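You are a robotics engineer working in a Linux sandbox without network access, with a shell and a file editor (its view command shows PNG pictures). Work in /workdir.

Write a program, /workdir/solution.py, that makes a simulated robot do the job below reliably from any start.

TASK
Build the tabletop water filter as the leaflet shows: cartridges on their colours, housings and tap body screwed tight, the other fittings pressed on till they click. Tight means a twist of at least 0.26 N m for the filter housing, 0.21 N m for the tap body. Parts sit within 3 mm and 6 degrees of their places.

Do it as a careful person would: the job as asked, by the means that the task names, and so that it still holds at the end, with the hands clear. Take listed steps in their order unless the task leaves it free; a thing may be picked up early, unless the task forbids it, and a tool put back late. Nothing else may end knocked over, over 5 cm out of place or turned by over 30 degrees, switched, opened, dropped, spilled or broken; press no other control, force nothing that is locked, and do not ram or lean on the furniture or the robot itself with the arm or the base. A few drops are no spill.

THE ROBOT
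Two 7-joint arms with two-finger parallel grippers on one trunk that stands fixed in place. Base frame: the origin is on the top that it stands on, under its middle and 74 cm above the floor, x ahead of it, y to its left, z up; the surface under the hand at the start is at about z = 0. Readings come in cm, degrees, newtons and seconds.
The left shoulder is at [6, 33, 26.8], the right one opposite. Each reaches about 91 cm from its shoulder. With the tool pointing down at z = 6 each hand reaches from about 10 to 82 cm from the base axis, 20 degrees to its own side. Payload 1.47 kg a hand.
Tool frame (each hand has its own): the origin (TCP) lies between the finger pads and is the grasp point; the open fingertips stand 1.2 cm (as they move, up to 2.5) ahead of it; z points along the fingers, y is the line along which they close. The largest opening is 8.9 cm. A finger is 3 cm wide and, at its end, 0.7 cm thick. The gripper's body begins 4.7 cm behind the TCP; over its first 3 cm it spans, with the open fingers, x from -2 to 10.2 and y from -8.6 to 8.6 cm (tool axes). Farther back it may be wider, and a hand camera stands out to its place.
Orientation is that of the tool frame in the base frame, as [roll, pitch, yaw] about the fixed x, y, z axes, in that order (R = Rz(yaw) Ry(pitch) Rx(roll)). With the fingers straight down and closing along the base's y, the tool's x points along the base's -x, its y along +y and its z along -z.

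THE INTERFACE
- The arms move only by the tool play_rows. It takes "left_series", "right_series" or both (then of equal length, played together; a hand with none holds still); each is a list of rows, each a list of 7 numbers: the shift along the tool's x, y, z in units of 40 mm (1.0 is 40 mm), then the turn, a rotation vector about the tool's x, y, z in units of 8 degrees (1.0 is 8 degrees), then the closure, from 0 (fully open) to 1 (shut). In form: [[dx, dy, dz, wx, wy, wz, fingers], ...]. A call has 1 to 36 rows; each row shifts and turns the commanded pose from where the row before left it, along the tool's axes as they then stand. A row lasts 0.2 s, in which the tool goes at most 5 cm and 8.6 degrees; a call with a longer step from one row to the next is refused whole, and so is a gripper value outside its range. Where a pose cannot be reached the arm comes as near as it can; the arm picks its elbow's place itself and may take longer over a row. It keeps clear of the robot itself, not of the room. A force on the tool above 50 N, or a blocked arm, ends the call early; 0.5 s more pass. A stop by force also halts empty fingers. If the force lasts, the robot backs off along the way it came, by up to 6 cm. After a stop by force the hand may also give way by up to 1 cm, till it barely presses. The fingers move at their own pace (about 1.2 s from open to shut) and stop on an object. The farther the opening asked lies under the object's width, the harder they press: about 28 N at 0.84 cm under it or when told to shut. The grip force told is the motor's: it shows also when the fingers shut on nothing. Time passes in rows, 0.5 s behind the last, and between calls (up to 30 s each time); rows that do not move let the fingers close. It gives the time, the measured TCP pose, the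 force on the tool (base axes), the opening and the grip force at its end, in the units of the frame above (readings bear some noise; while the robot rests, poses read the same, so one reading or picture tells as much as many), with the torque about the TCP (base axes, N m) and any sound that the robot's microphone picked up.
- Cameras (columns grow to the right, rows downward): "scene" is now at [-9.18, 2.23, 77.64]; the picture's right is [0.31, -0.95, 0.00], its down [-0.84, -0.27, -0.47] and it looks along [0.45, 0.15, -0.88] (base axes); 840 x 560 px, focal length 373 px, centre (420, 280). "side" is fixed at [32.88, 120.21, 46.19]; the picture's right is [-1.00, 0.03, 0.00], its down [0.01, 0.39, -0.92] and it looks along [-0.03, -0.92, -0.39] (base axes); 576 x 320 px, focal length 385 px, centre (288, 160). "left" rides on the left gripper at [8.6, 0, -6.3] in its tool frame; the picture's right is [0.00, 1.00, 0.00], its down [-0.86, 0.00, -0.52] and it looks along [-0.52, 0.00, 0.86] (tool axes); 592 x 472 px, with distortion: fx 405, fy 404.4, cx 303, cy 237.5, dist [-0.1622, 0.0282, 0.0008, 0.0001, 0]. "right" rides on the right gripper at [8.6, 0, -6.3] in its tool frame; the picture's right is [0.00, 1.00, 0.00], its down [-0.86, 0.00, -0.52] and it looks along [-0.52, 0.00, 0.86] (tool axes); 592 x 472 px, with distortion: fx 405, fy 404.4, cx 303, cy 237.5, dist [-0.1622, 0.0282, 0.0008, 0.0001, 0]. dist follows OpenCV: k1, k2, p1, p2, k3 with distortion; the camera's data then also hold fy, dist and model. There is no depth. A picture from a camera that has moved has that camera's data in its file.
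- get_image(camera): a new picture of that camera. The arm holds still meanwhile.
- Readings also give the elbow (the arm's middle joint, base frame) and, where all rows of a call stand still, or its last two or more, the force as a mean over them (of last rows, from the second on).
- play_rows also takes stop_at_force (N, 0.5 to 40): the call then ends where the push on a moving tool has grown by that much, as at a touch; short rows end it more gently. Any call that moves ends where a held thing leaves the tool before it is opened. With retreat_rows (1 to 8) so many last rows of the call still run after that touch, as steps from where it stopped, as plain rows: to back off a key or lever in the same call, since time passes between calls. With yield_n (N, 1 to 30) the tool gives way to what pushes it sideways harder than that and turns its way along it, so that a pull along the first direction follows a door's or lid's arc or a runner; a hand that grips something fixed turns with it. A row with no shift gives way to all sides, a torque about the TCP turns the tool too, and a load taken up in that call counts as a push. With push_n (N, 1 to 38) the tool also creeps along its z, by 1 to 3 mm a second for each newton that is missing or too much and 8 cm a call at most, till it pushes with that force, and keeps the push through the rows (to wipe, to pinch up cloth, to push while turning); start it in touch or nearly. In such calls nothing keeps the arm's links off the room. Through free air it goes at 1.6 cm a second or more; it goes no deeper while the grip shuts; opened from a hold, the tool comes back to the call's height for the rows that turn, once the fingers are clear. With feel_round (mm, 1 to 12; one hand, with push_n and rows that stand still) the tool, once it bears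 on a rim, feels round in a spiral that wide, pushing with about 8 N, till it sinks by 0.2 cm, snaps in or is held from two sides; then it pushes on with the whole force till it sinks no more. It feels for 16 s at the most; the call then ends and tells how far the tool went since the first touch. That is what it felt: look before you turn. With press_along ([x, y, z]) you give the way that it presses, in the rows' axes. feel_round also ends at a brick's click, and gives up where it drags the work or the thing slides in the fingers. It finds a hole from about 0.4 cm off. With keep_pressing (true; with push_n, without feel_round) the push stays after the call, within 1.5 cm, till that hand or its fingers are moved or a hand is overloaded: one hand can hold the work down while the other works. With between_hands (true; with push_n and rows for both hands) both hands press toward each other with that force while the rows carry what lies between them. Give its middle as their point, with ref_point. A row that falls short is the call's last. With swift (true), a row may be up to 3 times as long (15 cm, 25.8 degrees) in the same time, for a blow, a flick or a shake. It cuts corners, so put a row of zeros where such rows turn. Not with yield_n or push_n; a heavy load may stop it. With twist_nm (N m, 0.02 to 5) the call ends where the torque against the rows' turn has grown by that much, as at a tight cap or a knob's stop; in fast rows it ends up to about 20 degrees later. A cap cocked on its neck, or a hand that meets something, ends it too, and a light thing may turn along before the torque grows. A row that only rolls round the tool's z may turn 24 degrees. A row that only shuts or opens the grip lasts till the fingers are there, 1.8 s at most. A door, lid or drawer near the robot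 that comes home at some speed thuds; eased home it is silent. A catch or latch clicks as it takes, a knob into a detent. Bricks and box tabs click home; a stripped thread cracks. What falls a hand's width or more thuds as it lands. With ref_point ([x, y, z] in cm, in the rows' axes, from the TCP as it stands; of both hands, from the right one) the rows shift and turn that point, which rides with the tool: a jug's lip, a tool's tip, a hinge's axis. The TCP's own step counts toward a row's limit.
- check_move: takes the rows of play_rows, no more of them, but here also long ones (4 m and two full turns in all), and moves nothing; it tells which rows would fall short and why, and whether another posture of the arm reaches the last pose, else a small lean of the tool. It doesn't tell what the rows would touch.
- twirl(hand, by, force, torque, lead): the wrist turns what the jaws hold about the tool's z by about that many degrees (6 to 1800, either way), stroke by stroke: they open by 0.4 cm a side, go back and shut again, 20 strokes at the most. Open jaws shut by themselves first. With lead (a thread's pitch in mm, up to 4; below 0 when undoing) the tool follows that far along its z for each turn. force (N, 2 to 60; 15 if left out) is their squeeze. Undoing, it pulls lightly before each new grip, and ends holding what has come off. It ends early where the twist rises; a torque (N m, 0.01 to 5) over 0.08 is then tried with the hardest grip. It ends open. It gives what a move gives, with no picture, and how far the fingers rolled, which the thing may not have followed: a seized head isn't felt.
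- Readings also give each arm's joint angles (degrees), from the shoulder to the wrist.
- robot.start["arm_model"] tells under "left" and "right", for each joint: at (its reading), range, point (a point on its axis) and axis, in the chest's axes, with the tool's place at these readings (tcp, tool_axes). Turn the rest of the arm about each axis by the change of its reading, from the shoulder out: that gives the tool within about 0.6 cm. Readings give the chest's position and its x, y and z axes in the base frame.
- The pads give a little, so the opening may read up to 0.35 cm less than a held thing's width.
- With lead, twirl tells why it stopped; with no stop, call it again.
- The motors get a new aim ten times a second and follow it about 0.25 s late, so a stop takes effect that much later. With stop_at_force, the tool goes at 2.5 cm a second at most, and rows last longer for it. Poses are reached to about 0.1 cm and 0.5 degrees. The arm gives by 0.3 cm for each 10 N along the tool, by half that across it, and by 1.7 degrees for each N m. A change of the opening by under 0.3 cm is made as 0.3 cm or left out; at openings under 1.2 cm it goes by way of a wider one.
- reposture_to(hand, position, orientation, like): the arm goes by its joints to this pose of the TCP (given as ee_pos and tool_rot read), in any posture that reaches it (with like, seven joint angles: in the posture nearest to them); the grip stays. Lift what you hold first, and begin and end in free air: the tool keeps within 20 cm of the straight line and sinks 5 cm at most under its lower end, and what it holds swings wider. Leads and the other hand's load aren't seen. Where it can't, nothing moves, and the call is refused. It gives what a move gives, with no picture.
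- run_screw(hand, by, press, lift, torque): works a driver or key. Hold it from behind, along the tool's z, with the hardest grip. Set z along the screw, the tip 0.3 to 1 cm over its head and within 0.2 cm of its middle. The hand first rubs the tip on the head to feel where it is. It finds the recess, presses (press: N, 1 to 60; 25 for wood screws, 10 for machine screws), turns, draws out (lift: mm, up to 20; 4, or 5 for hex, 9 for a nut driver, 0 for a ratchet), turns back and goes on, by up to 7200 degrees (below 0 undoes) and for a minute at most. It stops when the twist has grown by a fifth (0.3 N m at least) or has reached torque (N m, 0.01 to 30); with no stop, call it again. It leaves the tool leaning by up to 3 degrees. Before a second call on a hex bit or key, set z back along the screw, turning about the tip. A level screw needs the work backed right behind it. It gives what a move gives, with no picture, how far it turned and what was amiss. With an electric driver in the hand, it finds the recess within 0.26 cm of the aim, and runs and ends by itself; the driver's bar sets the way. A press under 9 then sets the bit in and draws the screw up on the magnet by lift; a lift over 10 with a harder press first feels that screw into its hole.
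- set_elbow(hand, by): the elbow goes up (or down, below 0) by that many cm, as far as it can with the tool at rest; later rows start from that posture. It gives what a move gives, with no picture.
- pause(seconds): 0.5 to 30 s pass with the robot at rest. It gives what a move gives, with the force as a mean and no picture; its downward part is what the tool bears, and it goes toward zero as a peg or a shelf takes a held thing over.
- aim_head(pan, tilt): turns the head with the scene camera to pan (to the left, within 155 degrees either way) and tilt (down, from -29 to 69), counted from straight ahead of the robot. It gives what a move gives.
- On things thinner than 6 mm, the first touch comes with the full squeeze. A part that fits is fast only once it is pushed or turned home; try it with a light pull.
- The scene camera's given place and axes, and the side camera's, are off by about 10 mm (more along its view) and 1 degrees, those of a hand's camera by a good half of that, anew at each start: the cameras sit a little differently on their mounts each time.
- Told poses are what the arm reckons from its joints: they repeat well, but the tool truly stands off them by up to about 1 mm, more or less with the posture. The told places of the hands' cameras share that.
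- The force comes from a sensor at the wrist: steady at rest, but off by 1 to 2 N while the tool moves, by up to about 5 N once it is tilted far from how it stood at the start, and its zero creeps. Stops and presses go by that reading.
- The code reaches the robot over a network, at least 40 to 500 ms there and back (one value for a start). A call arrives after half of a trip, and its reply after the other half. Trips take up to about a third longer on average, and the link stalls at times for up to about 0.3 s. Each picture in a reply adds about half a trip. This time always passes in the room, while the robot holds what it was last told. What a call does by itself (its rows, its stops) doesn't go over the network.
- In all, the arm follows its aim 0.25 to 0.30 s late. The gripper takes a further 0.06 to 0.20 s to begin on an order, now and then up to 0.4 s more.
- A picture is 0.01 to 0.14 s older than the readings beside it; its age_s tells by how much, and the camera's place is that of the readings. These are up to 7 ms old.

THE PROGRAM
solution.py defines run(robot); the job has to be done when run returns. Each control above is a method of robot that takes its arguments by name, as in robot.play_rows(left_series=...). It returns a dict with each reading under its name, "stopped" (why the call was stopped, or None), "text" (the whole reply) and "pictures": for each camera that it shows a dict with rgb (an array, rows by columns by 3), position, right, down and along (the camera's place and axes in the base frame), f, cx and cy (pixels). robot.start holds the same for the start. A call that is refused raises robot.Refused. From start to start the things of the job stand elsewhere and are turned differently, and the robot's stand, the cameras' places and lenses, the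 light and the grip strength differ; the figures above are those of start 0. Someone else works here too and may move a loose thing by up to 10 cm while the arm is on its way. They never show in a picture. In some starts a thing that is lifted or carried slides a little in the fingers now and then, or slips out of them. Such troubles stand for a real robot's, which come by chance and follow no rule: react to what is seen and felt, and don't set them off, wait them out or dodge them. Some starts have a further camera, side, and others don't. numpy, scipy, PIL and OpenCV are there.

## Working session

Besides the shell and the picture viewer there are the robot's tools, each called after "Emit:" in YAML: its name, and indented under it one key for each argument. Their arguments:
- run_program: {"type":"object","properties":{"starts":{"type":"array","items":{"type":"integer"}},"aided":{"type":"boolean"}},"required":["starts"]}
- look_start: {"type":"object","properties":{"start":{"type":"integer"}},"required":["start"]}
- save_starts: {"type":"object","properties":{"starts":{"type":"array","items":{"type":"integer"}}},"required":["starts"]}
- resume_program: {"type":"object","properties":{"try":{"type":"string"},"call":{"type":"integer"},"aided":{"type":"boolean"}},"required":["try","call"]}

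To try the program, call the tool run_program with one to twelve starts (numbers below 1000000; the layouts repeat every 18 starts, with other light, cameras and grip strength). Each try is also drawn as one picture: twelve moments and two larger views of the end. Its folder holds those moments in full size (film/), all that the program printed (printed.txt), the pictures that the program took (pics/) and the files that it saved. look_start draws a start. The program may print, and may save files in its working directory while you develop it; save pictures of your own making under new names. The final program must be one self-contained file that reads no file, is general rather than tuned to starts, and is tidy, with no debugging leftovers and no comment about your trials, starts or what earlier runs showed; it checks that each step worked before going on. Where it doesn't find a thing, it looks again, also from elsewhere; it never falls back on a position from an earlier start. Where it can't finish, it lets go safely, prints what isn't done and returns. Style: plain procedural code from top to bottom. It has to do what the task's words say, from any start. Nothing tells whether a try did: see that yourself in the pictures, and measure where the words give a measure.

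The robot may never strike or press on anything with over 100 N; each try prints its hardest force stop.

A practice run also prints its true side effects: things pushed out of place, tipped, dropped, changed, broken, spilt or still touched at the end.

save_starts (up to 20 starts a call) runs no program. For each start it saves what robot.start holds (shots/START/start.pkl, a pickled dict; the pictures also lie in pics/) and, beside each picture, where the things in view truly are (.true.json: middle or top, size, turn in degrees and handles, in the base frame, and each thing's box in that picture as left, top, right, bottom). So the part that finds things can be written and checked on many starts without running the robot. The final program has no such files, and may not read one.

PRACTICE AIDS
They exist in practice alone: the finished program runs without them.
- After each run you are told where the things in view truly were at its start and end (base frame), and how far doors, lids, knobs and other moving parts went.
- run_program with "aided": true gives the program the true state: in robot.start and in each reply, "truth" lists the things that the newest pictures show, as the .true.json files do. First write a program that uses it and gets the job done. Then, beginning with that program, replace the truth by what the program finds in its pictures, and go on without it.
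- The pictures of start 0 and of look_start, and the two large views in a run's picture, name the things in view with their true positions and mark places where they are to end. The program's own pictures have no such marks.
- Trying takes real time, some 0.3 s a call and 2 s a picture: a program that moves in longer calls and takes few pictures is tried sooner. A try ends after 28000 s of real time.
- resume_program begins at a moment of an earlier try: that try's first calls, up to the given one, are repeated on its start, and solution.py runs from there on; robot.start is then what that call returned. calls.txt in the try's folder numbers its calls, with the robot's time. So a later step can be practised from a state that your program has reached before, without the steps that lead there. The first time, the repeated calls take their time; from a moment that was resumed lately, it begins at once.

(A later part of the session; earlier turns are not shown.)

```bash
cd /workdir && cat src/40_shapes.py src/50_see.py
```

```text
# ---------------------------------------------------------------- the shapes of things
# A solid is (colour, corner points, core line); a shape is a set of convex solids.

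def rod(colour, start, end, radius, end_radius=None, sides=36):
    start, end = np.array(start, float), np.array(end, float)
    axis = (end - start) / np.linalg.norm(end - start)
    across = np.cross(axis, (0, 1, 0) if abs(axis[1]) < 0.9 else (1, 0, 0))
    across /= np.linalg.norm(across)
    angles = np.arange(sides)[:, None] * 2 * np.pi / sides
    circle = np.cos(angles) * across + np.sin(angles) * np.cross(axis, across)
    return colour, np.vstack([start + radius * circle, end + (end_radius or radius) * circle]), (start, end)


def lathe(*sections, at=(0, 0)):
    """Upright round solids, each given as (colour, bottom, top, radius[, radius at the top])."""
    return [rod(colour, (*at, bottom), (*at, top), *radii) for colour, bottom, top, *radii in sections]


def block(colour, low, high):
    corners = np.array([(x, y, z) for x in (low[0], high[0]) for y in (low[1], high[1]) for z in (low[2], high[2])], float)
    middle, half = corners.mean(axis=0), np.ptp(corners, axis=0) / 2
    along = np.where(half == half.max(), half - np.median(half), 0)
    return colour, corners, (middle - along, middle + along)


def hoop(colour, inner, outer, bottom, top, at=(0, 0), count=12):
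    solids = []
    for k in range(count):
        rays = np.array([heading(360 * (k + part) / count) for part in np.linspace(0, 1, 4)])
        corners = np.vstack([rays * radius + (*at, z) for radius in (inner, outer) for z in (bottom, top)])
        solids.append((colour, corners, (corners[0], corners[3])))
    return solids


def frame(colour, length, width, wall, bottom, top, at=(0, 0)):
    (x, y), a, b = at, length / 2, width / 2
    return ([block(colour, (x - a, y + k, bottom), (x + a, y + k + wall, top)) for k in (-b, b - wall)]
            + [block(colour, (x + k, y - b, bottom), (x + k + wall, y + b, top)) for k in (-a, a - wall)])


def beneath(solid, depth):
    """The solid, to be drawn before whatever stands on it."""
    return solid[0], solid[1], (np.array([0.0, 0.0, -depth]), np.array([0.0, 0.0, -depth - 1]))


def shape(solids):
    points = np.vstack([solid[1] for solid in solids])
    ends = np.cumsum([len(solid[1]) for solid in solids])
    middle = (points.min(axis=0) + points.max(axis=0)) / 2
    return {"points": points, "spans": list(zip(np.r_[0, ends[:-1]], ends)), "middle": middle,
            "colours": [solid[0] for solid in solids], "cores": np.array([solid[2] for solid in solids], float),
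            "radius": np.linalg.norm(points - middle, axis=1).max()}


def cartridge_shape(colour, pleats):
    return shape(lathe(("hole", -0.01, 0, 0.65), (colour, 0, 1.4, 1.9), (pleats, 1.4, 7.6, 1.8),
                       (colour, 7.6, 9.2, 1.9), ("hole", 9.2, 9.21, 0.65)))


def elbow_shape(colour):
    return shape(lathe(("hole", -0.01, 0, 0.55), (colour, 0, 3.1, 0.9), (colour, 3.1, 3.4, 0.9, 0.65))
                 + [rod(colour, (0, -0.6, 2.5), (0, -1.9, 2.5), 0.7), rod("white", (0, -1.9, 2.5), (0, -2.2, 2.5), 0.6)])


def spout_shape():
    bend = [(3.35 - 3.35 * np.cos(a), 0, 6.85 + 3.35 * np.sin(a)) for a in np.radians(np.arange(0, 181, 15))]
    path = [(0, 0, 2.6)] + bend + [(6.7, 0, 6.15)]
    return shape(lathe(("chrome", 0, 2.2, 0.95), ("chrome", 2.2, 2.6, 0.95, 0.6))
                 + [rod("chrome", a, b, 0.6, sides=16) for a, b in zip(path, path[1:])]
                 + lathe(("black", 5.1, 6.15, 0.65), at=(6.7, 0)))


TOP, DECK = 3.8, 3.75  # heights of the base's marks and of its deck
SOCKETS = {"yellow": (-11.9, 3.3), "black": (-3.4, 3.3), "green": (5.1, 3.3)}
STUBS = {"red": (-13.9, -4.2), "orange": (-9.4, -4.2), "grey": (-4.4, -4.2), "blue": (0.6, -4.2), "pink": (12.93, 3.3)}
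STUD, WELL_FRAME = (5.6, -4.2), (12.3, -4.02)
PEGS = [(4.0, 8.45), (-9.0, 8.55), (-9.0, -0.4), (-9.55, -8.4), (-4.05, -8.4)]  # on the right tray; the first bears the spout


def base_marks():
    solids = []
    for colour, at in STUBS.items():
        solids += [beneath(lathe((colour, TOP, TOP + 0.02, 1.19), at=at)[0], 100)]
        solids += lathe(("white", TOP, TOP + 1.2, 0.5), ("white", TOP + 1.2, TOP + 1.32, 0.5, 0.4), at=at)
    for colour, (x, y) in SOCKETS.items():
        solids += [beneath(block(colour, (x - 2.98, -0.94, TOP), (x + 2.98, 0.14, TOP + 0.02)), 100),
                   beneath(lathe((colour, TOP, TOP + 0.05, 2.1), at=(x, y))[0], 100)]
        solids += hoop("white", 2.1, 2.34, TOP, TOP + 1.3, (x, y))
        solids += lathe((colour, TOP, TOP + 2.15, 0.6), (colour, TOP + 2.15, TOP + 2.35, 0.6, 0.4), at=(x, y))
    return (solids + lathe(("yellow", TOP, TOP + 1.55, 0.58), at=STUD)
            + frame("deck", 7.4, 6.4, 0.3, TOP, TOP + 0.5, WELL_FRAME))


def tray_shape(fittings):
    corners = np.array([(*(heading(a)[:2] * 1.3 + np.sign(heading(a)[:2]) * 11.35), z)
                        for a in np.arange(5, 360, 10) for z in (0, 0.5)])
    rim = [beneath(solid, 100) for solid in frame("tray", 25.1, 25.1, 0.4, 0.5, 0.8)]
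    return shape([beneath(("tray", corners, None), 200)] + rim + fittings)


def finger_shape(width):
    tip, solids = fingertip(width) - 0.2, []
    for side in (-1, 1):
        for colour, back, thick, ahead in (("finger", 3.8, 0.72, 0), ("deck", 7.0, 1.1, 0.9), ("deck", 9.0, 3.5, 4.5)):
            inner, outer = sorted((side * width / 2, side * (width / 2 + thick)))
            solids.append(block(colour, (-1.45, inner, tip - back), (1.45, outer, tip - ahead)))
    return shape(solids)


SHAPES = {
    "base": shape([beneath(block("deck", (-16.4, -7.7, 0), (16.6, 7.3, DECK)), 200)] + base_marks()),
    "marks": shape(base_marks()),
    "ring tray": tray_shape([block("tray", (-11.8, y - 0.25, 0.5), (11.8, y + 0.25, 1.2)) for y in (-10.05, -7.65)]),
    "peg tray": tray_shape([block("tray", (6.45, y - 0.25, 0.5), (11.05, y + 0.25, 1.2)) for y in (-9.7, -8.1)]
                           + lathe(("grey", 0.5, 5.55, 0.69), at=(10.7, 8.55))
                           + [lathe(("grey", 0.5, 1.55, 0.48), at=at)[0] for at in PEGS]),
    "ring": shape(hoop("red", 2.49, 2.8, 0, 0.42, count=24)),
    "yellow cartridge": cartridge_shape("yellow", "pleats"),
    "black cartridge": cartridge_shape("black", "black"),
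    "green cartridge": cartridge_shape("green", "pleats"),
    "housing": shape(lathe(("blue", 0, 1.35, 2.78), ("clear", 1.35, 7.3, 2.7), ("blue", 7.3, 9.65, 2.8),
                           ("blue", 9.65, 10.2, 2.8, 2.1))),
    "drip well": shape(frame("grey", 6.6, 5.6, 0.3, 0, 1.7) + frame("rim", 6.55, 5.55, 0.25, 1.7, 1.78)
                       + [beneath(block("grey", (-3.3, -2.8, 0), (3.3, 2.8, 0.2)), 50)]),
    "tap washer": shape(lathe(("black", 0, 0.6, 1.9), ("hole", 0.6, 0.61, 0.68))),
    "mineral cartridge": shape(lathe(("hole", -0.01, 0, 0.52), ("pink", 0, 2.4, 1.6), ("white", 2.4, 6.4, 1.61),
                                     ("pink", 6.4, 7.8, 1.6), ("pink", 7.8, 8.4, 1.6, 1.07))),
    "drip grid": shape([beneath(block("black", (-2.9, -2.4, 0), (2.9, 2.4, 1.2)), 50)]
                       + lathe(("black", 1.2, 2.55, 0.65), ("rim", 2.55, 2.56, 0.6), at=(2.1, 0))
                       + [beneath(block("hole", (x - 0.15, -2.0, 1.19), (x + 0.15, 2.0, 1.2)), 25)
                          for x in np.arange(-2.35, 2.4, 0.67)]),
    "tap body": shape(lathe(("hole", -0.01, 0, 0.7), ("chrome", 0, 4.6, 1.4), ("chrome", 4.6, 5.0, 1.4, 1.0),
                            ("yellow", 5.0, 6.3, 0.5))),
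    "flow knob": shape(lathe(("hole", -0.01, 0, 0.52), ("blue", 0, 2.0, 1.4), ("blue", 2.0, 2.2, 1.4, 1.15))),
    "gauge": shape(lathe(("hole", -0.01, 0, 0.52), ("yellow", 0, 1.8, 0.88), ("chrome", 1.8, 3.38, 2.0),
                         ("white", 3.38, 3.4, 1.88))),
    "orange elbow": elbow_shape("orange"),
    "red elbow": elbow_shape("red"),
    "spout": spout_shape(),
}

# ---------------------------------------------------------------- seeing

WIDTH, HEIGHT = 720, 560  # of a picture without its distortion
MOUNT = np.array([[0, -0.8558, -0.5173, 8.62], [1, 0, 0, 0], [0, -0.5173, 0.8558, -6.35], [0, 0, 0, 1]])

COLOURS = {  # hue, saturation, its spread along and across, brightness, its spread as a logarithm
    "red": (1, 0.62, 0.16, 0.06, 0.50, 0.6), "orange": (24, 0.80, 0.10, 0.05, 0.58, 0.6),
    "yellow": (43, 0.78, 0.14, 0.06, 0.52, 0.7), "green": (141, 0.54, 0.14, 0.07, 0.35, 0.8),
    "blue": (220, 0.65, 0.14, 0.06, 0.42, 0.8), "pink": (-21, 0.44, 0.09, 0.05, 0.52, 0.6),
    "wood": (31, 0.46, 0.10, 0.04, 0.48, 0.5), "tray": (214, 0.14, 0.045, 0.035, 0.32, 0.4),
    "black": (20, 0.05, 0.14, 0.10, 0.12, 0.55), "grey": (20, 0.01, 0.06, 0.04, 0.33, 0.35),
    "white": (30, 0.04, 0.08, 0.05, 0.74, 0.28)}
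CONTRAST = {"black": -1, "hole": -1, "finger": -1, "white": 1, "rim": 1}  # darker or lighter than what is beside it


def colour_shares(pixels):
    """For pixels (..., 3), the chance of each of COLOURS (..., 11)."""
    red, green, blue = np.moveaxis(np.asarray(pixels, np.float32), -1, 0)[..., None]
    value = np.maximum(np.maximum(red, green), blue) + 3
    a, b = (red - (green + blue) / 2) / value, (green - blue) * 0.866 / value
    stretch = (value - 3 - np.minimum(np.minimum(red, green), blue)) / value / (np.hypot(a, b) + 1e-6)
    a, b = a * stretch, b * stretch
    hue, saturation, along, across, light, spread = np.array(list(COLOURS.values()), np.float32).T
    cos, sin = np.cos(np.radians(hue)), np.sin(np.radians(hue))
    miss = (((a * cos + b * sin - saturation) / along) ** 2 + ((b * cos - a * sin) / across) ** 2
            + ((np.log(value / 255) - np.log(light)) / spread) ** 2)
    chance = (1 + miss / 8) ** -4
    return chance / (chance.sum(axis=-1, keepdims=True) + 0.02)


def make_view(hand, picture):
    lens = np.array([[picture["f"], 0, picture["cx"]], [0, picture["fy"], picture["cy"]], [0, 0, 1]])
    pinhole = np.array([[picture["f"], 0, WIDTH / 2], [0, picture["f"], HEIGHT / 2], [0, 0, 1]])
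    x, y = cv2.initUndistortRectifyMap(lens, np.array(picture["dist"]), None, pinhole, (WIDTH, HEIGHT), cv2.CV_32FC1)
    rows, columns = picture["rgb"].shape[:2]
    image = cv2.GaussianBlur(cv2.remap(picture["rgb"], x, y, cv2.INTER_CUBIC, borderMode=cv2.BORDER_REPLICATE), (0, 0), 0.6)
    eye = shift(*picture["position"])
    eye[:3, :3] = Rotation.from_matrix(np.array([picture["right"], picture["down"], picture["along"]]).T).as_matrix()
    return {"hand": hand, "told": eye @ inverse(MOUNT), "read": read_pose(hand), "opening": opening(hand),
            "focal": picture["f"], "image": image, "filled": (x > 3) & (x < columns - 4) & (y > 3) & (y < rows - 4)}


def look(hand):
    view = make_view(hand, S["robot"].get_image(camera=hand)["pictures"][hand])
    S["views"] = S["views"][-19:] + [view]
    S["fine"][hand] = tool_of(view)
    return view


def tool_of(view):
    """The tool's pose at a picture: the camera's told place is finer than the reading, but has a steady bias."""
    bias = S[view["hand"]]["bias"]
    pose = bias @ view["told"]
    pose[:3, 3] = view["told"][:3, 3] + bias[:3, 3]
    return pose


def camera(view):
    return tool_of(view) @ S[view["hand"]]["mount"]


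def before(view, pose):
    """The pose in the camera's own frame."""
    return inverse(camera(view)) @ pose


def project(view, seen, points):
    """The pixels of a thing's points, given the thing's pose in the camera's frame."""
    points = carry(seen, points)
    return points[..., :2] / np.maximum(points[..., 2:], 0.5) * view["focal"] + (WIDTH / 2, HEIGHT / 2)


def on_level(view, pixels, height):
    """Where the pixels' rays meet a level plane."""
    eye = camera(view)
    rays = np.c_[(pixels - (WIDTH / 2, HEIGHT / 2)) / view["focal"], np.ones(len(pixels))] @ eye[:3, :3].T
    return eye[:3, 3] + rays * ((height - eye[2, 3]) / np.minimum(rays[:, 2:], -1e-3))


def pick(image, pixels):
    spots = np.round(pixels).astype(int)
    return image[np.clip(spots[..., 1], 0, image.shape[0] - 1), np.clip(spots[..., 0], 0, image.shape[1] - 1)]


def middle(form, pose):
    return carry(pose, form["middle"])


def in_sight(view, form, pose):
    seen = before(view, pose)
    depth = middle(form, seen)[2]
    off = np.abs(project(view, seen, form["middle"]) - (WIDTH / 2, HEIGHT / 2)) - (WIDTH / 2, HEIGHT / 2)
    return depth > 2 and off.max() < form["radius"] * view["focal"] / depth


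def paint(mask, view, form, seen, value):
    pixels = np.clip(project(view, seen, form["points"]), -3000, 3000).astype(np.int32)
    for first, last in form["spans"]:
        cv2.fillConvexPoly(mask, cv2.convexHull(pixels[first:last]), value)


def open_part(view, hiders=(), fingers=True):
    """The pixels that show neither the fingers nor any of the hiders (shape, pose)."""
    hidden = np.zeros((HEIGHT, WIDTH), np.uint8)
    if fingers:
        paint(hidden, view, finger_shape(view["opening"]), inverse(S[view["hand"]]["mount"]), 1)
        hidden = cv2.dilate(hidden, np.ones((S[view["hand"]]["finger margin"],) * 2, np.uint8))
    for form, pose in hiders:
        if in_sight(view, form, pose):
            paint(hidden, view, form, before(view, pose), 1)
    return view["filled"] & (cv2.dilate(hidden, np.ones((5, 5), np.uint8)) == 0)


def outline(view, form, seen, most=300):
    """Points on a shape's visible edges, their outward normals in the picture and the colours inside of them."""
    pixels = np.clip(project(view, seen, form["points"]), -3000, 3000).astype(np.float32)
    eye, start, run = inverse(seen)[:3, 3], form["cores"][:, 0], form["cores"][:, 1] - form["cores"][:, 0]
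    part = np.clip(((eye - start) * run).sum(axis=1) / ((run ** 2).sum(axis=1) + 1e-9), 0.002, 0.998)
    distance = np.linalg.norm(start + part[:, None] * run - eye, axis=1)
    labels, sides = np.zeros((HEIGHT, WIDTH), np.uint8), []
    for k in np.argsort(-distance):
        first, last = form["spans"][k]
        hull = cv2.convexHull(pixels[first:last], returnPoints=False).ravel() + first
        cv2.fillConvexPoly(labels, (pixels[hull] * 16).astype(np.int32), int(k + 1), shift=4)
        sides.append((hull, np.append(hull[1:], hull[0]), np.full(len(hull), k)))
    tail, head, solid = np.hstack(sides)
    step = pixels[head] - pixels[tail]
    length = np.linalg.norm(step, axis=1) + 1e-6
    total = np.cumsum(length)
    along = np.arange(0, total[-1], max(1.5, total[-1] / 12 / most))
    side = np.searchsorted(total, along)
    part = (1 - (total[side] - along) / length[side])[:, None]
    normals = step[side, ::-1] * (1, -1) / length[side, None]
    spots, solid = pixels[tail[side]] + part * step[side], solid[side]
    colours = np.array([""] + form["colours"])
    inner, outer = pick(labels, spots - 1.4 * normals), pick(labels, spots + 1.8 * normals)
    keep = np.flatnonzero((inner == solid + 1) & (colours[inner] != colours[outer]) & (colours[inner] != "deck")
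                          & (np.r_[np.inf, distance][outer] > distance[solid]) & pick(view["filled"], spots))
    keep = keep[np.linspace(0, len(keep) - 1, min(most, len(keep))).astype(int)]
    points = form["points"][tail[side]] * (1 - part) + form["points"][head[side]] * part
    return points[keep], normals[keep], colours[inner[keep]]


def edges(view, spots, normals, colours, reach):
    """Along each normal: where edges lie and how well each suits the colour inside of it."""
    steps = np.arange(-reach - 2, reach + 2.5)
    lines = (spots[:, None] + steps[:, None] * normals[:, None]).astype(np.float32)
    beside = (normals[:, None, ::-1] * (0.8, -0.8)).astype(np.float32)
    samples = sum(cv2.remap(view["image"], lines + k * beside, None, cv2.INTER_LINEAR).astype(np.float32)
                  for k in (-1, 1)) * (0.5 / S[view["hand"]]["white"])
    slope = np.linalg.norm(samples[:, 2:] - samples[:, :-2], axis=2)
    left, peak, right = slope[:, :-2], slope[:, 1:-1], slope[:, 2:]
    offsets = steps[2:-2] + np.clip(0.5 * (left - right) / np.minimum(left - 2 * peak + right, -1e-6), -0.5, 0.5)
    light = samples.mean(axis=2)
    sharp = (peak / (light[:, 2:-2] + 30) / 0.16) ** 2
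    contrast = np.array([CONTRAST.get(colour, 0) for colour in colours])[:, None]
    suits = np.where(contrast * (light[:, :-4] - light[:, 4:]) < 0, 0.1, 1.0)
    for k, colour in enumerate(list(COLOURS)[:6]):
        rows = colours == colour
        if rows.any():
            share = colour_shares(samples[rows])[..., k]
            suits[rows] = np.clip(0.25 + 2 * (share[:, :-4] - share[:, 4:]), 0.1, 1)
    return offsets, ((peak >= left) & (peak > right)) * suits * sharp / (1 + sharp)


def align(items, slack, reaches):
    """Finds the changes that lay shapes on the pictures' edges.

    An item is (view, mask, shape, a function from the changes to the shape's pose in the camera's frame).
    Returns the changes, their spread, and for each item how many points were seen and how many lie on an edge.
    """
    change, stiffness = np.zeros(len(slack)), np.diag(np.asarray(slack, float) ** -2)
    spread, tally = np.array(slack, float), np.zeros((len(items), 2))
    for reach in reaches:
        found = []
        for k, (view, mask, form, seen) in enumerate(items):
            points, normals, colours = outline(view, form, seen(change), 500 if form["radius"] > 10 else 250)
            spots = project(view, seen(change), points)
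            keep = pick(mask, spots)
            if keep.sum() > 5:
                points, normals, spots = points[keep], normals[keep], spots[keep]
                moves = [((project(view, seen(change + 1e-3 * step), points) - spots) * normals).sum(axis=1) / 1e-3
                         for step in np.eye(len(slack))]
                found.append((np.array(moves).T, *edges(view, spots, normals, colours[keep], reach), np.full(len(spots), k)))
        if not found:
            break
        moves, offsets, strengths, owner = (np.concatenate(column) for column in zip(*found))
        step = np.zeros(len(slack))
        for blur in np.geomspace(reach * 0.6, max(0.7, reach * 0.2), 7):
            pull = strengths * np.exp(-0.5 * ((offsets - (moves @ step)[:, None]) / blur) ** 2)
            total = pull.sum(axis=1)
            weighted = moves.T * (total / (total + 0.2) / blur ** 2 / 8)
            aim = (pull * offsets).sum(axis=1) / (total + 1e-9)
            step = np.linalg.solve(weighted @ moves + stiffness, weighted @ aim - stiffness @ change)
        change = change + step
        spread = np.sqrt(np.diag(np.linalg.inv(weighted @ moves + stiffness)))
        support = (strengths * np.exp(-0.5 * (offsets - (moves @ step)[:, None]) ** 2 / 1.2 ** 2)).max(axis=1)
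        tally = np.array([np.bincount(owner, weights, len(items)) for weights in (None, support)]).T
    return change, spread, tally


def refine(sights, form, pose, axes, slack, reaches=(8, 4, 2)):
    """Fits one thing to the (view, mask) sights; slack is its freedom along and about the given axes.

    Returns the pose, the share of its outline that lies on edges, and the spread of the result.
    """
    def changed(change):
        return nudged(axes, change) @ inverse(axes) @ pose

    items = [(view, mask, form, lambda change, back=inverse(camera(view)): back @ changed(change)) for view, mask in sights]
    change, spread, tally = align(items, slack, reaches)
    return changed(change), tally[:, 1].sum() / (tally[:, 0].sum() + 15), spread


def calibrate(hand, views, base):
    """Finds how the camera sits on the hand, and its colour cast, from pictures of the fingers and of the base."""
    def mount(change):
        return nudged(np.eye(4), change[:6] + start) @ MOUNT

    S[hand]["bias"] = nudged(np.eye(4), np.median(
        [np.r_[view["read"][:3, 3] - view["told"][:3, 3], turn_vector(view["read"] @ inverse(view["told"]))]
         for view in views], axis=0))
    fingers = [(view, view["filled"], finger_shape(view["opening"]), lambda change: inverse(mount(change)))
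               for view in views[-4:]]
    bases = [(view, open_part(view), SHAPES["base"],
              lambda change, pose=tool_of(view): inverse(pose @ mount(change)) @ nudged(base, change[6:]))
             for view in views if in_sight(view, SHAPES["base"], base)]
    plain = {**views[-1], "image": np.max([view["image"] for view in views], axis=0)}  # the fingers alone stay dark
    guesses = []
    for offset in product((-0.6, 0, 0.6), (-0.6, 0, 0.6), (-1, 0, 1)):
        start = np.r_[MOUNT[:3, :3] @ offset, 0, 0, 0]
        change, _, tally = align([(plain, *fingers[-1][1:])], [1] * 3 + [0.01] * 3, (30, 15, 8, 4))
        guesses.append((tally[0, 1] / (tally[0, 0] + 15), start + change))
    start = max(guesses, key=lambda guess: guess[0])[1]
    change = align(bases + fingers, [0.3, 0.3, 0.3, 1, 1, 0.01, 0.8, 0.8, 0.05, 0.05, 0.05, 3], (22, 14, 10, 8, 6))[0]
    start, base = start + change[:6], nudged(base, change[6:])
    change, _, tally = align(bases + fingers, [0.3, 0.3, 0.3, 1, 1, 0.6, 0.3, 0.3, 0.05, 0.05, 0.05, 1], (6, 4, 4, 2, 2))
    S[hand]["mount"], S[hand]["finger margin"], base = mount(change), 9, nudged(base, change[6:])
    deck = np.array([(x, -2.0, TOP) for x in range(-15, 5)])
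    pixels = np.vstack([pick(view["image"], project(view, before(view, base), deck)) for view in views[-3:]]) + 1.0
    S[hand]["white"] = np.median(pixels / pixels[:, 1:2], axis=0).astype(np.float32)
    return base, tally[:len(bases), 1].sum() / (tally[:len(bases), 0].sum() + 15)
```

```bash
cd /workdir && cat src/60_find.py src/65_room.py
```

```text
# ---------------------------------------------------------------- finding things

def resting(kind, tilt, spin=0):
    """A thing's rest on the ground, spun about its own axis and then tipped over toward +x."""
    pose = turn((0, 1, 0), tilt) @ turn(UP, spin)
    return shift(*-middle(SHAPES[kind], pose)[:2], -lowest(kind, pose)) @ pose


def lowest(kind, pose):
    return carry(pose, SHAPES[kind]["points"])[:, 2].min()


STANDING, LYING, ELBOW_LYING = [(0, 0)], [(90, 0)], [(90, 6), (90, 174)]
LOOKS = {  # a telling colour, where on the thing it is, the size of that patch, and the rests as tilt and spin
    "base": ("green", (*SOCKETS["green"], TOP), 1.2, STANDING),
    "housing": ("blue", (0, 0, 9), 1.5, STANDING + LYING),
    "green cartridge": ("green", (0, 0, 8.6), 1.0, STANDING + LYING),
    "yellow cartridge": ("yellow", (0, 0, 8.6), 1.0, STANDING + LYING),
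    "mineral cartridge": ("pink", (0, 0, 7.4), 0.8, STANDING + LYING),
    "ring": ("red", (0, 0, 0.2), 2.1, STANDING),
    "red elbow": ("red", (0, 0, 2), 0.7, STANDING + ELBOW_LYING),
    "orange elbow": ("orange", (0, 0, 2), 0.7, STANDING + ELBOW_LYING),
    "flow knob": ("blue", (0, 0, 1.8), 0.8, STANDING),
    "gauge": ("white", (0, 0, 3.4), 1.0, STANDING),
    "drip grid": ("black", (0, 0, 1.2), 1.5, STANDING),
    "black cartridge": ("black", (0, 0, 7), 1.2, STANDING + LYING),
    "tap washer": ("black", (0, 0, 0.5), 1.0, STANDING),
    "tap body": ("yellow", (0, 0, 5.7), 0.4, STANDING + LYING),
    "drip well": ("grey", (0, 0, 1.0), 2.0, STANDING),
    "spout": ("black", (6.7, 0, 5.6), 0.5, [(93, 91), (93, -91)]),
}
FALLEN = {  # the same for further rests that a fall may leave
    "housing": ("blue", (0, 0, 0.7), 1.5, [(180, 0)]),
    "mineral cartridge": ("pink", (0, 0, 1), 0.8, [(180, 0)]),
    "flow knob": ("blue", (0, 0, 1.1), 0.8, LYING + [(180, 0)]),
    "gauge": ("yellow", (0, 0, 0.8), 0.5, LYING + [(58, 0), (180, 0)]),
}
GROUNDS = {"ring": 1.0, "tap washer": 1.0, "base": 0.0}  # first guesses of the height at which things rest
FLAT = {"base", "ring tray", "peg tray"}  # other things stand on these
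ROUND = {"housing", "green cartridge", "yellow cartridge", "black cartridge", "mineral cartridge", "ring",
         "flow knob", "gauge", "tap washer", "tap body"}


def upright(pose):
    return pose[2, 2] > 0.9


def share_map(view, colour):
    """The chance of a colour all over the picture, at half its size."""
    if "shares" not in view:
        small = cv2.resize(view["image"], (WIDTH // 2, HEIGHT // 2), interpolation=cv2.INTER_AREA)
        small = np.minimum(small / S[view["hand"]]["white"], 255).astype(int) // 4
        codes, where = np.unique(small @ (4096, 64, 1), return_inverse=True)
        table = colour_shares(np.stack([codes // 4096, codes // 64 % 64, codes % 64], axis=1) * 4 + 2)
        view["shares"] = (table * 255).astype(np.uint8), where.reshape(small.shape[:2]).astype(np.uint16)
    table, where = view["shares"]
    return table[where, list(COLOURS).index(colour)] / np.float32(255)


def hiders(view, kind, pose, things):
    """Those of the things that are nearer to the camera than this one."""
    eye = camera(view)[:3, 3]
    distance = np.linalg.norm(middle(SHAPES[kind], pose) - eye)
    return [(SHAPES[thing["kind"]], thing["pose"]) for thing in things if thing["kind"] not in FLAT
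            and (kind in FLAT or np.linalg.norm(middle(SHAPES[thing["kind"]], thing["pose"]) - eye) < distance)]


def edge_maps(view, low, high):
    """For a window of the picture: the strength of its edges in eight directions."""
    window = view["image"][low[1]:high[1], low[0]:high[0]].astype(np.float32)
    dx, dy = (cv2.Sobel(window, -1, *order, scale=0.25) for order in ((1, 0), (0, 1)))
    xx, xy, yy = ((a * b).sum(axis=2) for a, b in ((dx, dx), (dx, dy), (dy, dy)))
    sharp = (xx + yy) / ((window.mean(axis=2) + 30) * 0.16) ** 2
    strength = sharp / (1 + sharp)
    return np.array([cv2.dilate(strength * ((c * c * xx + 2 * c * s * xy + s * s * yy) / (xx + yy + 1e-3)) ** 6, None)
                     for c, s, _ in map(heading, np.arange(8) * 22.5)], np.float32)


def slide(view, mask, form, poses, reach):
    """Slides each pose's outline over the picture by up to reach pixels; returns the best score and pose of each."""
    outlines = []
    for pose in poses:
        points, normals, colours = outline(view, form, before(view, pose), 110)
        outlines.append((project(view, before(view, pose), points), normals, colours))
    every = np.vstack([spots for spots, _, _ in outlines])
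    if len(every) < 20:
        return []
    low, high = (every.min(axis=0) - reach - 6).astype(int), (every.max(axis=0) + reach + 7).astype(int)
    inner_low, inner_high = np.maximum(low, 0), np.minimum(high, (WIDTH, HEIGHT))
    window = np.s_[inner_low[1]:inner_high[1], inner_low[0]:inner_high[0]]
    border = [(inner_low[k] - low[k], high[k] - inner_high[k]) for k in (1, 0)]
    strengths = np.pad(edge_maps(view, inner_low, inner_high) * mask[window], [(0, 0)] + border)
    shown = np.pad(mask[window], border).ravel()
    names = [colour for colour in set(form["colours"]) if colour in COLOURS]
    shares = np.array([np.pad(cv2.resize(share_map(view, colour), (WIDTH, HEIGHT))[window], border) for colour in names]
                      + [np.full(strengths.shape[1:], 0.4, np.float32)]).ravel()
    stride, size, wide = max(2, int(reach / 14)), shown.size, strengths.shape[2]
    moves = np.stack(np.meshgrid(*[np.arange(-int(reach), int(reach) + 1, stride)] * 2), axis=-1).reshape(-1, 2)
    results = []
    for pose, (spots, normals, colours) in zip(poses, outlines):
        on, inside = ((np.round(spots - low - k * normals).astype(int) @ (1, wide))[:, None] + moves @ (1, wide) for k in (0, 2))
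        direction = np.round(np.arctan2(normals[:, 1], normals[:, 0]) * 8 / np.pi).astype(int) % 8
        layer = np.array([names.index(colour) if colour in names else len(names) for colour in colours], int)
        suits = np.minimum(0.15 + 1.5 * shares[inside + size * layer[:, None]], 1)
        scores = (strengths.ravel()[on + size * direction[:, None]] * suits).sum(axis=0) / (
            0.7 * shown[on].sum(axis=0) + 0.3 * len(spots) + 5)
        centre = middle(form, pose)
        pixel = project(view, before(view, pose), form["middle"]) + moves[scores.argmax()]
        results.append((scores.max(), shift(*(on_level(view, pixel[None], centre[2])[0] - centre)) @ pose))
    return results


def settle(kind, pose, views, others, reaches=(6, 3, 2), rise=0.5, lean=0.3):
    """Fits a resting thing to all views that show it; returns its pose, the fit's quality and its spread."""
    form = SHAPES[kind]
    sights = [(view, open_part(view, hiders(view, kind, pose, others))) for view in views if in_sight(view, form, pose)]
    return refine(sights, form, pose, shift(*middle(form, pose)), [1, 1, rise, lean, lean, 10], reaches)


def best_variant(kind, pose, views, others, reaches=(6, 3, 2), rise=0.5, lean=0.3):
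    """Fits a thing, also in those poses that are easily mistaken for this one; returns the best quality and pose."""
    variants, centre = [pose], shift(*middle(SHAPES[kind], pose))
    if kind == "drip grid" or kind in ROUND and not upright(pose):
        variants.append(centre @ turn(UP, 180) @ inverse(centre) @ pose)
    if kind.endswith("elbow") and not upright(pose):
        variants += [pose @ turn(UP, roll) for roll in (-25, 25)]
    if kind == "drip grid":
        variants += [variant @ shift(slot, 0, 0) for variant in variants for slot in (-0.67, 0.67)]
    fits = [settle(kind, variant, views, others, reaches, rise, lean) for variant in variants]
    pose, quality, _ = max(fits, key=lambda fit: fit[1])
    return quality, pose


def patches(colour, size, view, mask):
    """Where the picture shows patches of a colour of about that size: (strength, pixel) pairs."""
    blur = size * view["focal"] / 2 / (camera(view)[2, 3] * 1.1)
    share = cv2.GaussianBlur(share_map(view, colour) * mask[::2, ::2], (0, 0), blur)
    span = 2 * int(blur) + 3
    rows, columns = np.nonzero((share >= cv2.dilate(share, np.ones((span, span), np.uint8))) & (share > 0.025))
    return [(share[row, column], np.array([column, row]) * 2.0) for row, column in zip(rows, columns)]


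def search(kind, looks, views, others, count=1, deck=False):
    """Looks for things of a kind that are not among the others, with deck also on the base: (quality, pose) pairs."""
    form, (colour, key, size, rests) = SHAPES[kind], looks
    known = [(SHAPES["marks" if deck and thing["kind"] == "base" else thing["kind"]], thing["pose"])
             for thing in others if thing["kind"] not in TRAYS]
    leads = []
    for view in views:
        for strength, pixel in patches(colour, size, view, open_part(view, known)):
            if any(on_ground(S["table"], on_level(view, pixel[None], height)[0]) for height in (1, key[2])):
                leads.append((strength / (1 + np.linalg.norm(pixel - (WIDTH / 2, HEIGHT / 2)) / 600), view, pixel))
    found = []
    for _, view, pixel in sorted(leads, key=lambda lead: -lead[0])[:14 * count * (1 + deck)]:
        sure = [{"kind": kind, "pose": pose} for quality, pose in found if quality > 0.55]
        if len(sure) >= count:
            break
        if not pick(open_part(view, [(form, thing["pose"]) for thing in sure], False), pixel):
            continue
        results = []
        for (tilt, spin), ground in product(rests, [GROUNDS.get(kind, 0.25), DECK][:1 + deck]):
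            step = 360 if kind in ROUND and tilt % 180 == 0 else 6 if kind == "base" else 12
            poses = [placed(0, 0, ground, yaw) @ resting(kind, tilt, spin) for yaw in range(0, 360, step)]
            spot = on_level(view, pixel[None], carry(poses[0], np.array(key))[2])[0]
            if ground < DECK or DECK in supports(kind, spot):
                poses = [shift(*(spot - carry(pose, np.array(key)))) @ pose for pose in poses]
                reach = (1.2 + 1.2 * size) * view["focal"] / np.linalg.norm(spot - camera(view)[:3, 3])
                mask = open_part(view, hiders(view, kind, poses[0], others + sure))
                results += sorted(slide(view, mask, form, poses, reach), key=lambda result: -result[0])[:2]
        for score, pose in sorted(results, key=lambda result: -result[0])[:3]:
            if score > 0.22:
                pose = settle(kind, pose, [view], others + sure, (5, 3), 0.01)[0]
                quality, pose = best_variant(kind, pose, views, others + sure, lean=6 if deck else 0.3)
                if on_ground(S["table"], middle(form, pose)):
                    found.append((quality, pose))
        found = best_apart(form, found)
    return found[:count]


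def best_apart(form, found):
    """The finds from best to worst, without those that overlap a better one."""
    kept = []
    for quality, pose in sorted(found, key=lambda find: -find[0]):
        if all(np.linalg.norm(middle(form, pose) - middle(form, other)) > 4.5 for _, other in kept):
            kept.append((quality, pose))
    return kept

# ---------------------------------------------------------------- the room

GROUND = np.stack([*np.meshgrid(*(MAP_CORNER[k] + CELL * (np.arange(0, MAP_SHAPE[k], 2) + 1) for k in (0, 1)), indexing="ij"),
                   np.zeros((MAP_SHAPE[0] // 2, MAP_SHAPE[1] // 2))], axis=-1)  # the table's plane, every half cm
TRAYS = ("ring tray", "peg tray")
FEET = ((0, 0), (6, 33), (6, -33))


def ground_share(views, colour):
    """For each spot of GROUND: the chance that one of the views shows this colour there."""
    share = np.zeros(GROUND.shape[:2], np.float32)
    for view in views:
        seen = before(view, np.eye(4))
        pixels = project(view, seen, GROUND)
        shown = pick(open_part(view), pixels) & (carry(seen, GROUND)[..., 2] > 5)
        share = np.maximum(share, shown * pick(share_map(view, colour), pixels / 2))
    return share


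def best_match(values, inside, around, allowed):
    """The spot of GROUND, and its score, where values are high within one pattern and low within the other."""
    score = cv2.filter2D(values, -1, (inside / inside.sum() - around / around.sum()).astype(np.float32))
    score[~allowed] = -1
    return score.max(), GROUND[np.unravel_index(score.argmax(), score.shape)]


def learn_room(views, base):
    """Finds the table, the leaflet and the trays."""
    wood, grey = ground_share(views, "wood"), ground_share(views, "tray")
    x, y = GROUND[..., 0], GROUND[..., 1]
    _, labels, stats, _ = cv2.connectedComponentsWithStats(
        cv2.morphologyEx((wood > 0.7).astype(np.uint8), cv2.MORPH_OPEN, np.ones((5, 5), np.uint8)))
    top = labels == 1 + stats[1:, cv2.CC_STAT_AREA].argmax()
    rows, columns = np.flatnonzero(top.sum(axis=1) > 100), np.flatnonzero(top.sum(axis=0) > 40)
    near, far, right, left = x[rows[0], 0], x[rows[-1], 0], y[0, columns[0]], y[0, columns[-1]]
    table = (x > near) & (x < far) & (y > right) & (y < left)

    u, v = np.meshgrid(np.arange(-25, 25.1, 0.5), np.arange(-25, 25.1, 0.5), indexing="ij")
    foot = (u > 0) & (u < 16) & (np.abs(v) < 21)
    _, (front, centre, _) = best_match(1 - wood, foot, (u > -2) & (u < 16) & (np.abs(v) < 23) & ~foot, table & (x > 40))
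    leaflet = (x > front - 0.3) & (np.abs(y - centre) < 21.4)
    heights = np.where(leaflet, np.clip(0.6 + 1.45 * (x - front), 0, 29), 0)
    heights[(y > left + 10) | (y < right - 10)] = 15
    heights[x > max(far, front + 19) + 2] = 200
    feet = np.min([np.hypot(x - a, y - b) for a, b in FEET], axis=0) < 6.5
    heights[feet] = 1.5
    S["furniture"] = cv2.resize(heights.astype(np.float32), MAP_SHAPE[::-1], interpolation=cv2.INTER_NEAREST)
    S["table"], S["bare"] = table & ~leaflet & ~feet, top & table

    for kind, side in zip(TRAYS, (1, -1)):
        finds = []
        for yaw in range(-20, 21, 4):
            (cos, sin, _), allowed = heading(yaw), table & (side * (y - base[1, 3]) > 15)
            size = np.maximum(np.abs(cos * u + sin * v), np.abs(cos * v - sin * u))
            score, spot = best_match(grey - wood, size < 12.6, (size > 12.7) & (size < 14.5), allowed)
            finds.append((score, placed(*spot, yaw - 90)))
        pose = settle(kind, max(finds, key=lambda find: find[0])[1], views, [], (12, 8, 4, 2), 0.01, 0.01)[0]
        S["things"].append({"kind": kind, "pose": pose})


def on_ground(mask, point):
    row, column = cells(point)
    return mask[row // 2, column // 2]


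def stamp(heights, form, pose):
    """Raises the height map to hold a thing."""
    points = carry(pose, form["points"])
    spots = ((points[:, 1::-1] - MAP_CORNER[::-1]) / CELL - 0.5)
    low = np.clip(spots.min(axis=0).astype(int) - 1, 0, None)
    window = heights[low[1]:int(spots[:, 1].max()) + 3, low[0]:int(spots[:, 0].max()) + 3]
    layers = []
    for first, last in form["spans"]:
        z = points[first:last, 2]
        levels = np.linspace(z.min(), z.max(), 2 if upright(pose) else 9)
        layers += [(top, spots[first:last][z >= bottom] - low) for bottom, top in zip(levels, levels[1:])]
    patch = np.zeros(window.shape, np.float32)
    for top, corners in sorted(layers, key=lambda layer: layer[0]):
        cv2.fillConvexPoly(patch, cv2.convexHull(np.round(corners * 16).astype(np.int32)), float(top), shift=4)
    np.maximum(window, patch, out=window)


def height_map(things):
    heights = S["furniture"].copy()
    for thing in things:
        stamp(heights, SHAPES[thing["kind"]], thing["pose"])
    return heights


def map_room(things):
    """The height map of the room with these things in it, as it is and with wider and wider margins."""
    heights = height_map(things)
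    wide = widened(heights, 2)
    return {"exact": heights, "tight": widened(heights, 0.25), "near": widened(heights, 0.5),
            "roomy": widened(heights, 1.0), "wide": wide, "widest": widened(wide, 3)}


def others_than(thing):
    return [other for other in S["things"] if other is not thing]


def supports(kind, point):
    """The heights at which a thing may rest above a point."""
    heights = [0.0]
    for thing in S["things"]:
        x, y, _ = np.abs(carry(inverse(thing["pose"]), point))
        if thing["kind"] in TRAYS and max(x, y) < 12.6:
            heights = [0.5, 1.2] if kind in ("ring", "tap washer") else [0.5]
        if thing["kind"] == "base" and x < 16.5 and y < 7.5:
            return [DECK]
    return heights


def at_rest(kind, pose):
    """A fitted pose made level, and set down on what is under it, where it is nearly so."""
    centre = middle(SHAPES[kind], pose)
    if abs(pose[2, 2]) > np.cos(np.radians(4)):
        level = turn(UP, bearing(pose[:3, 0])) @ turn((1, 0, 0), 0 if upright(pose) else 180)
    elif abs(pose[2, 2]) < 0.07 and kind in ROUND:
        level = turn(UP, bearing(pose[:3, 2])) @ turn((0, 1, 0), 90)
    else:
        level = pose
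    pose = shift(*(centre - middle(SHAPES[kind], level))) @ level
    sink = min((lowest(kind, pose) - height for height in supports(kind, centre)), key=abs)
    return raised(pose, -sink) if abs(sink) < 0.45 else pose
```

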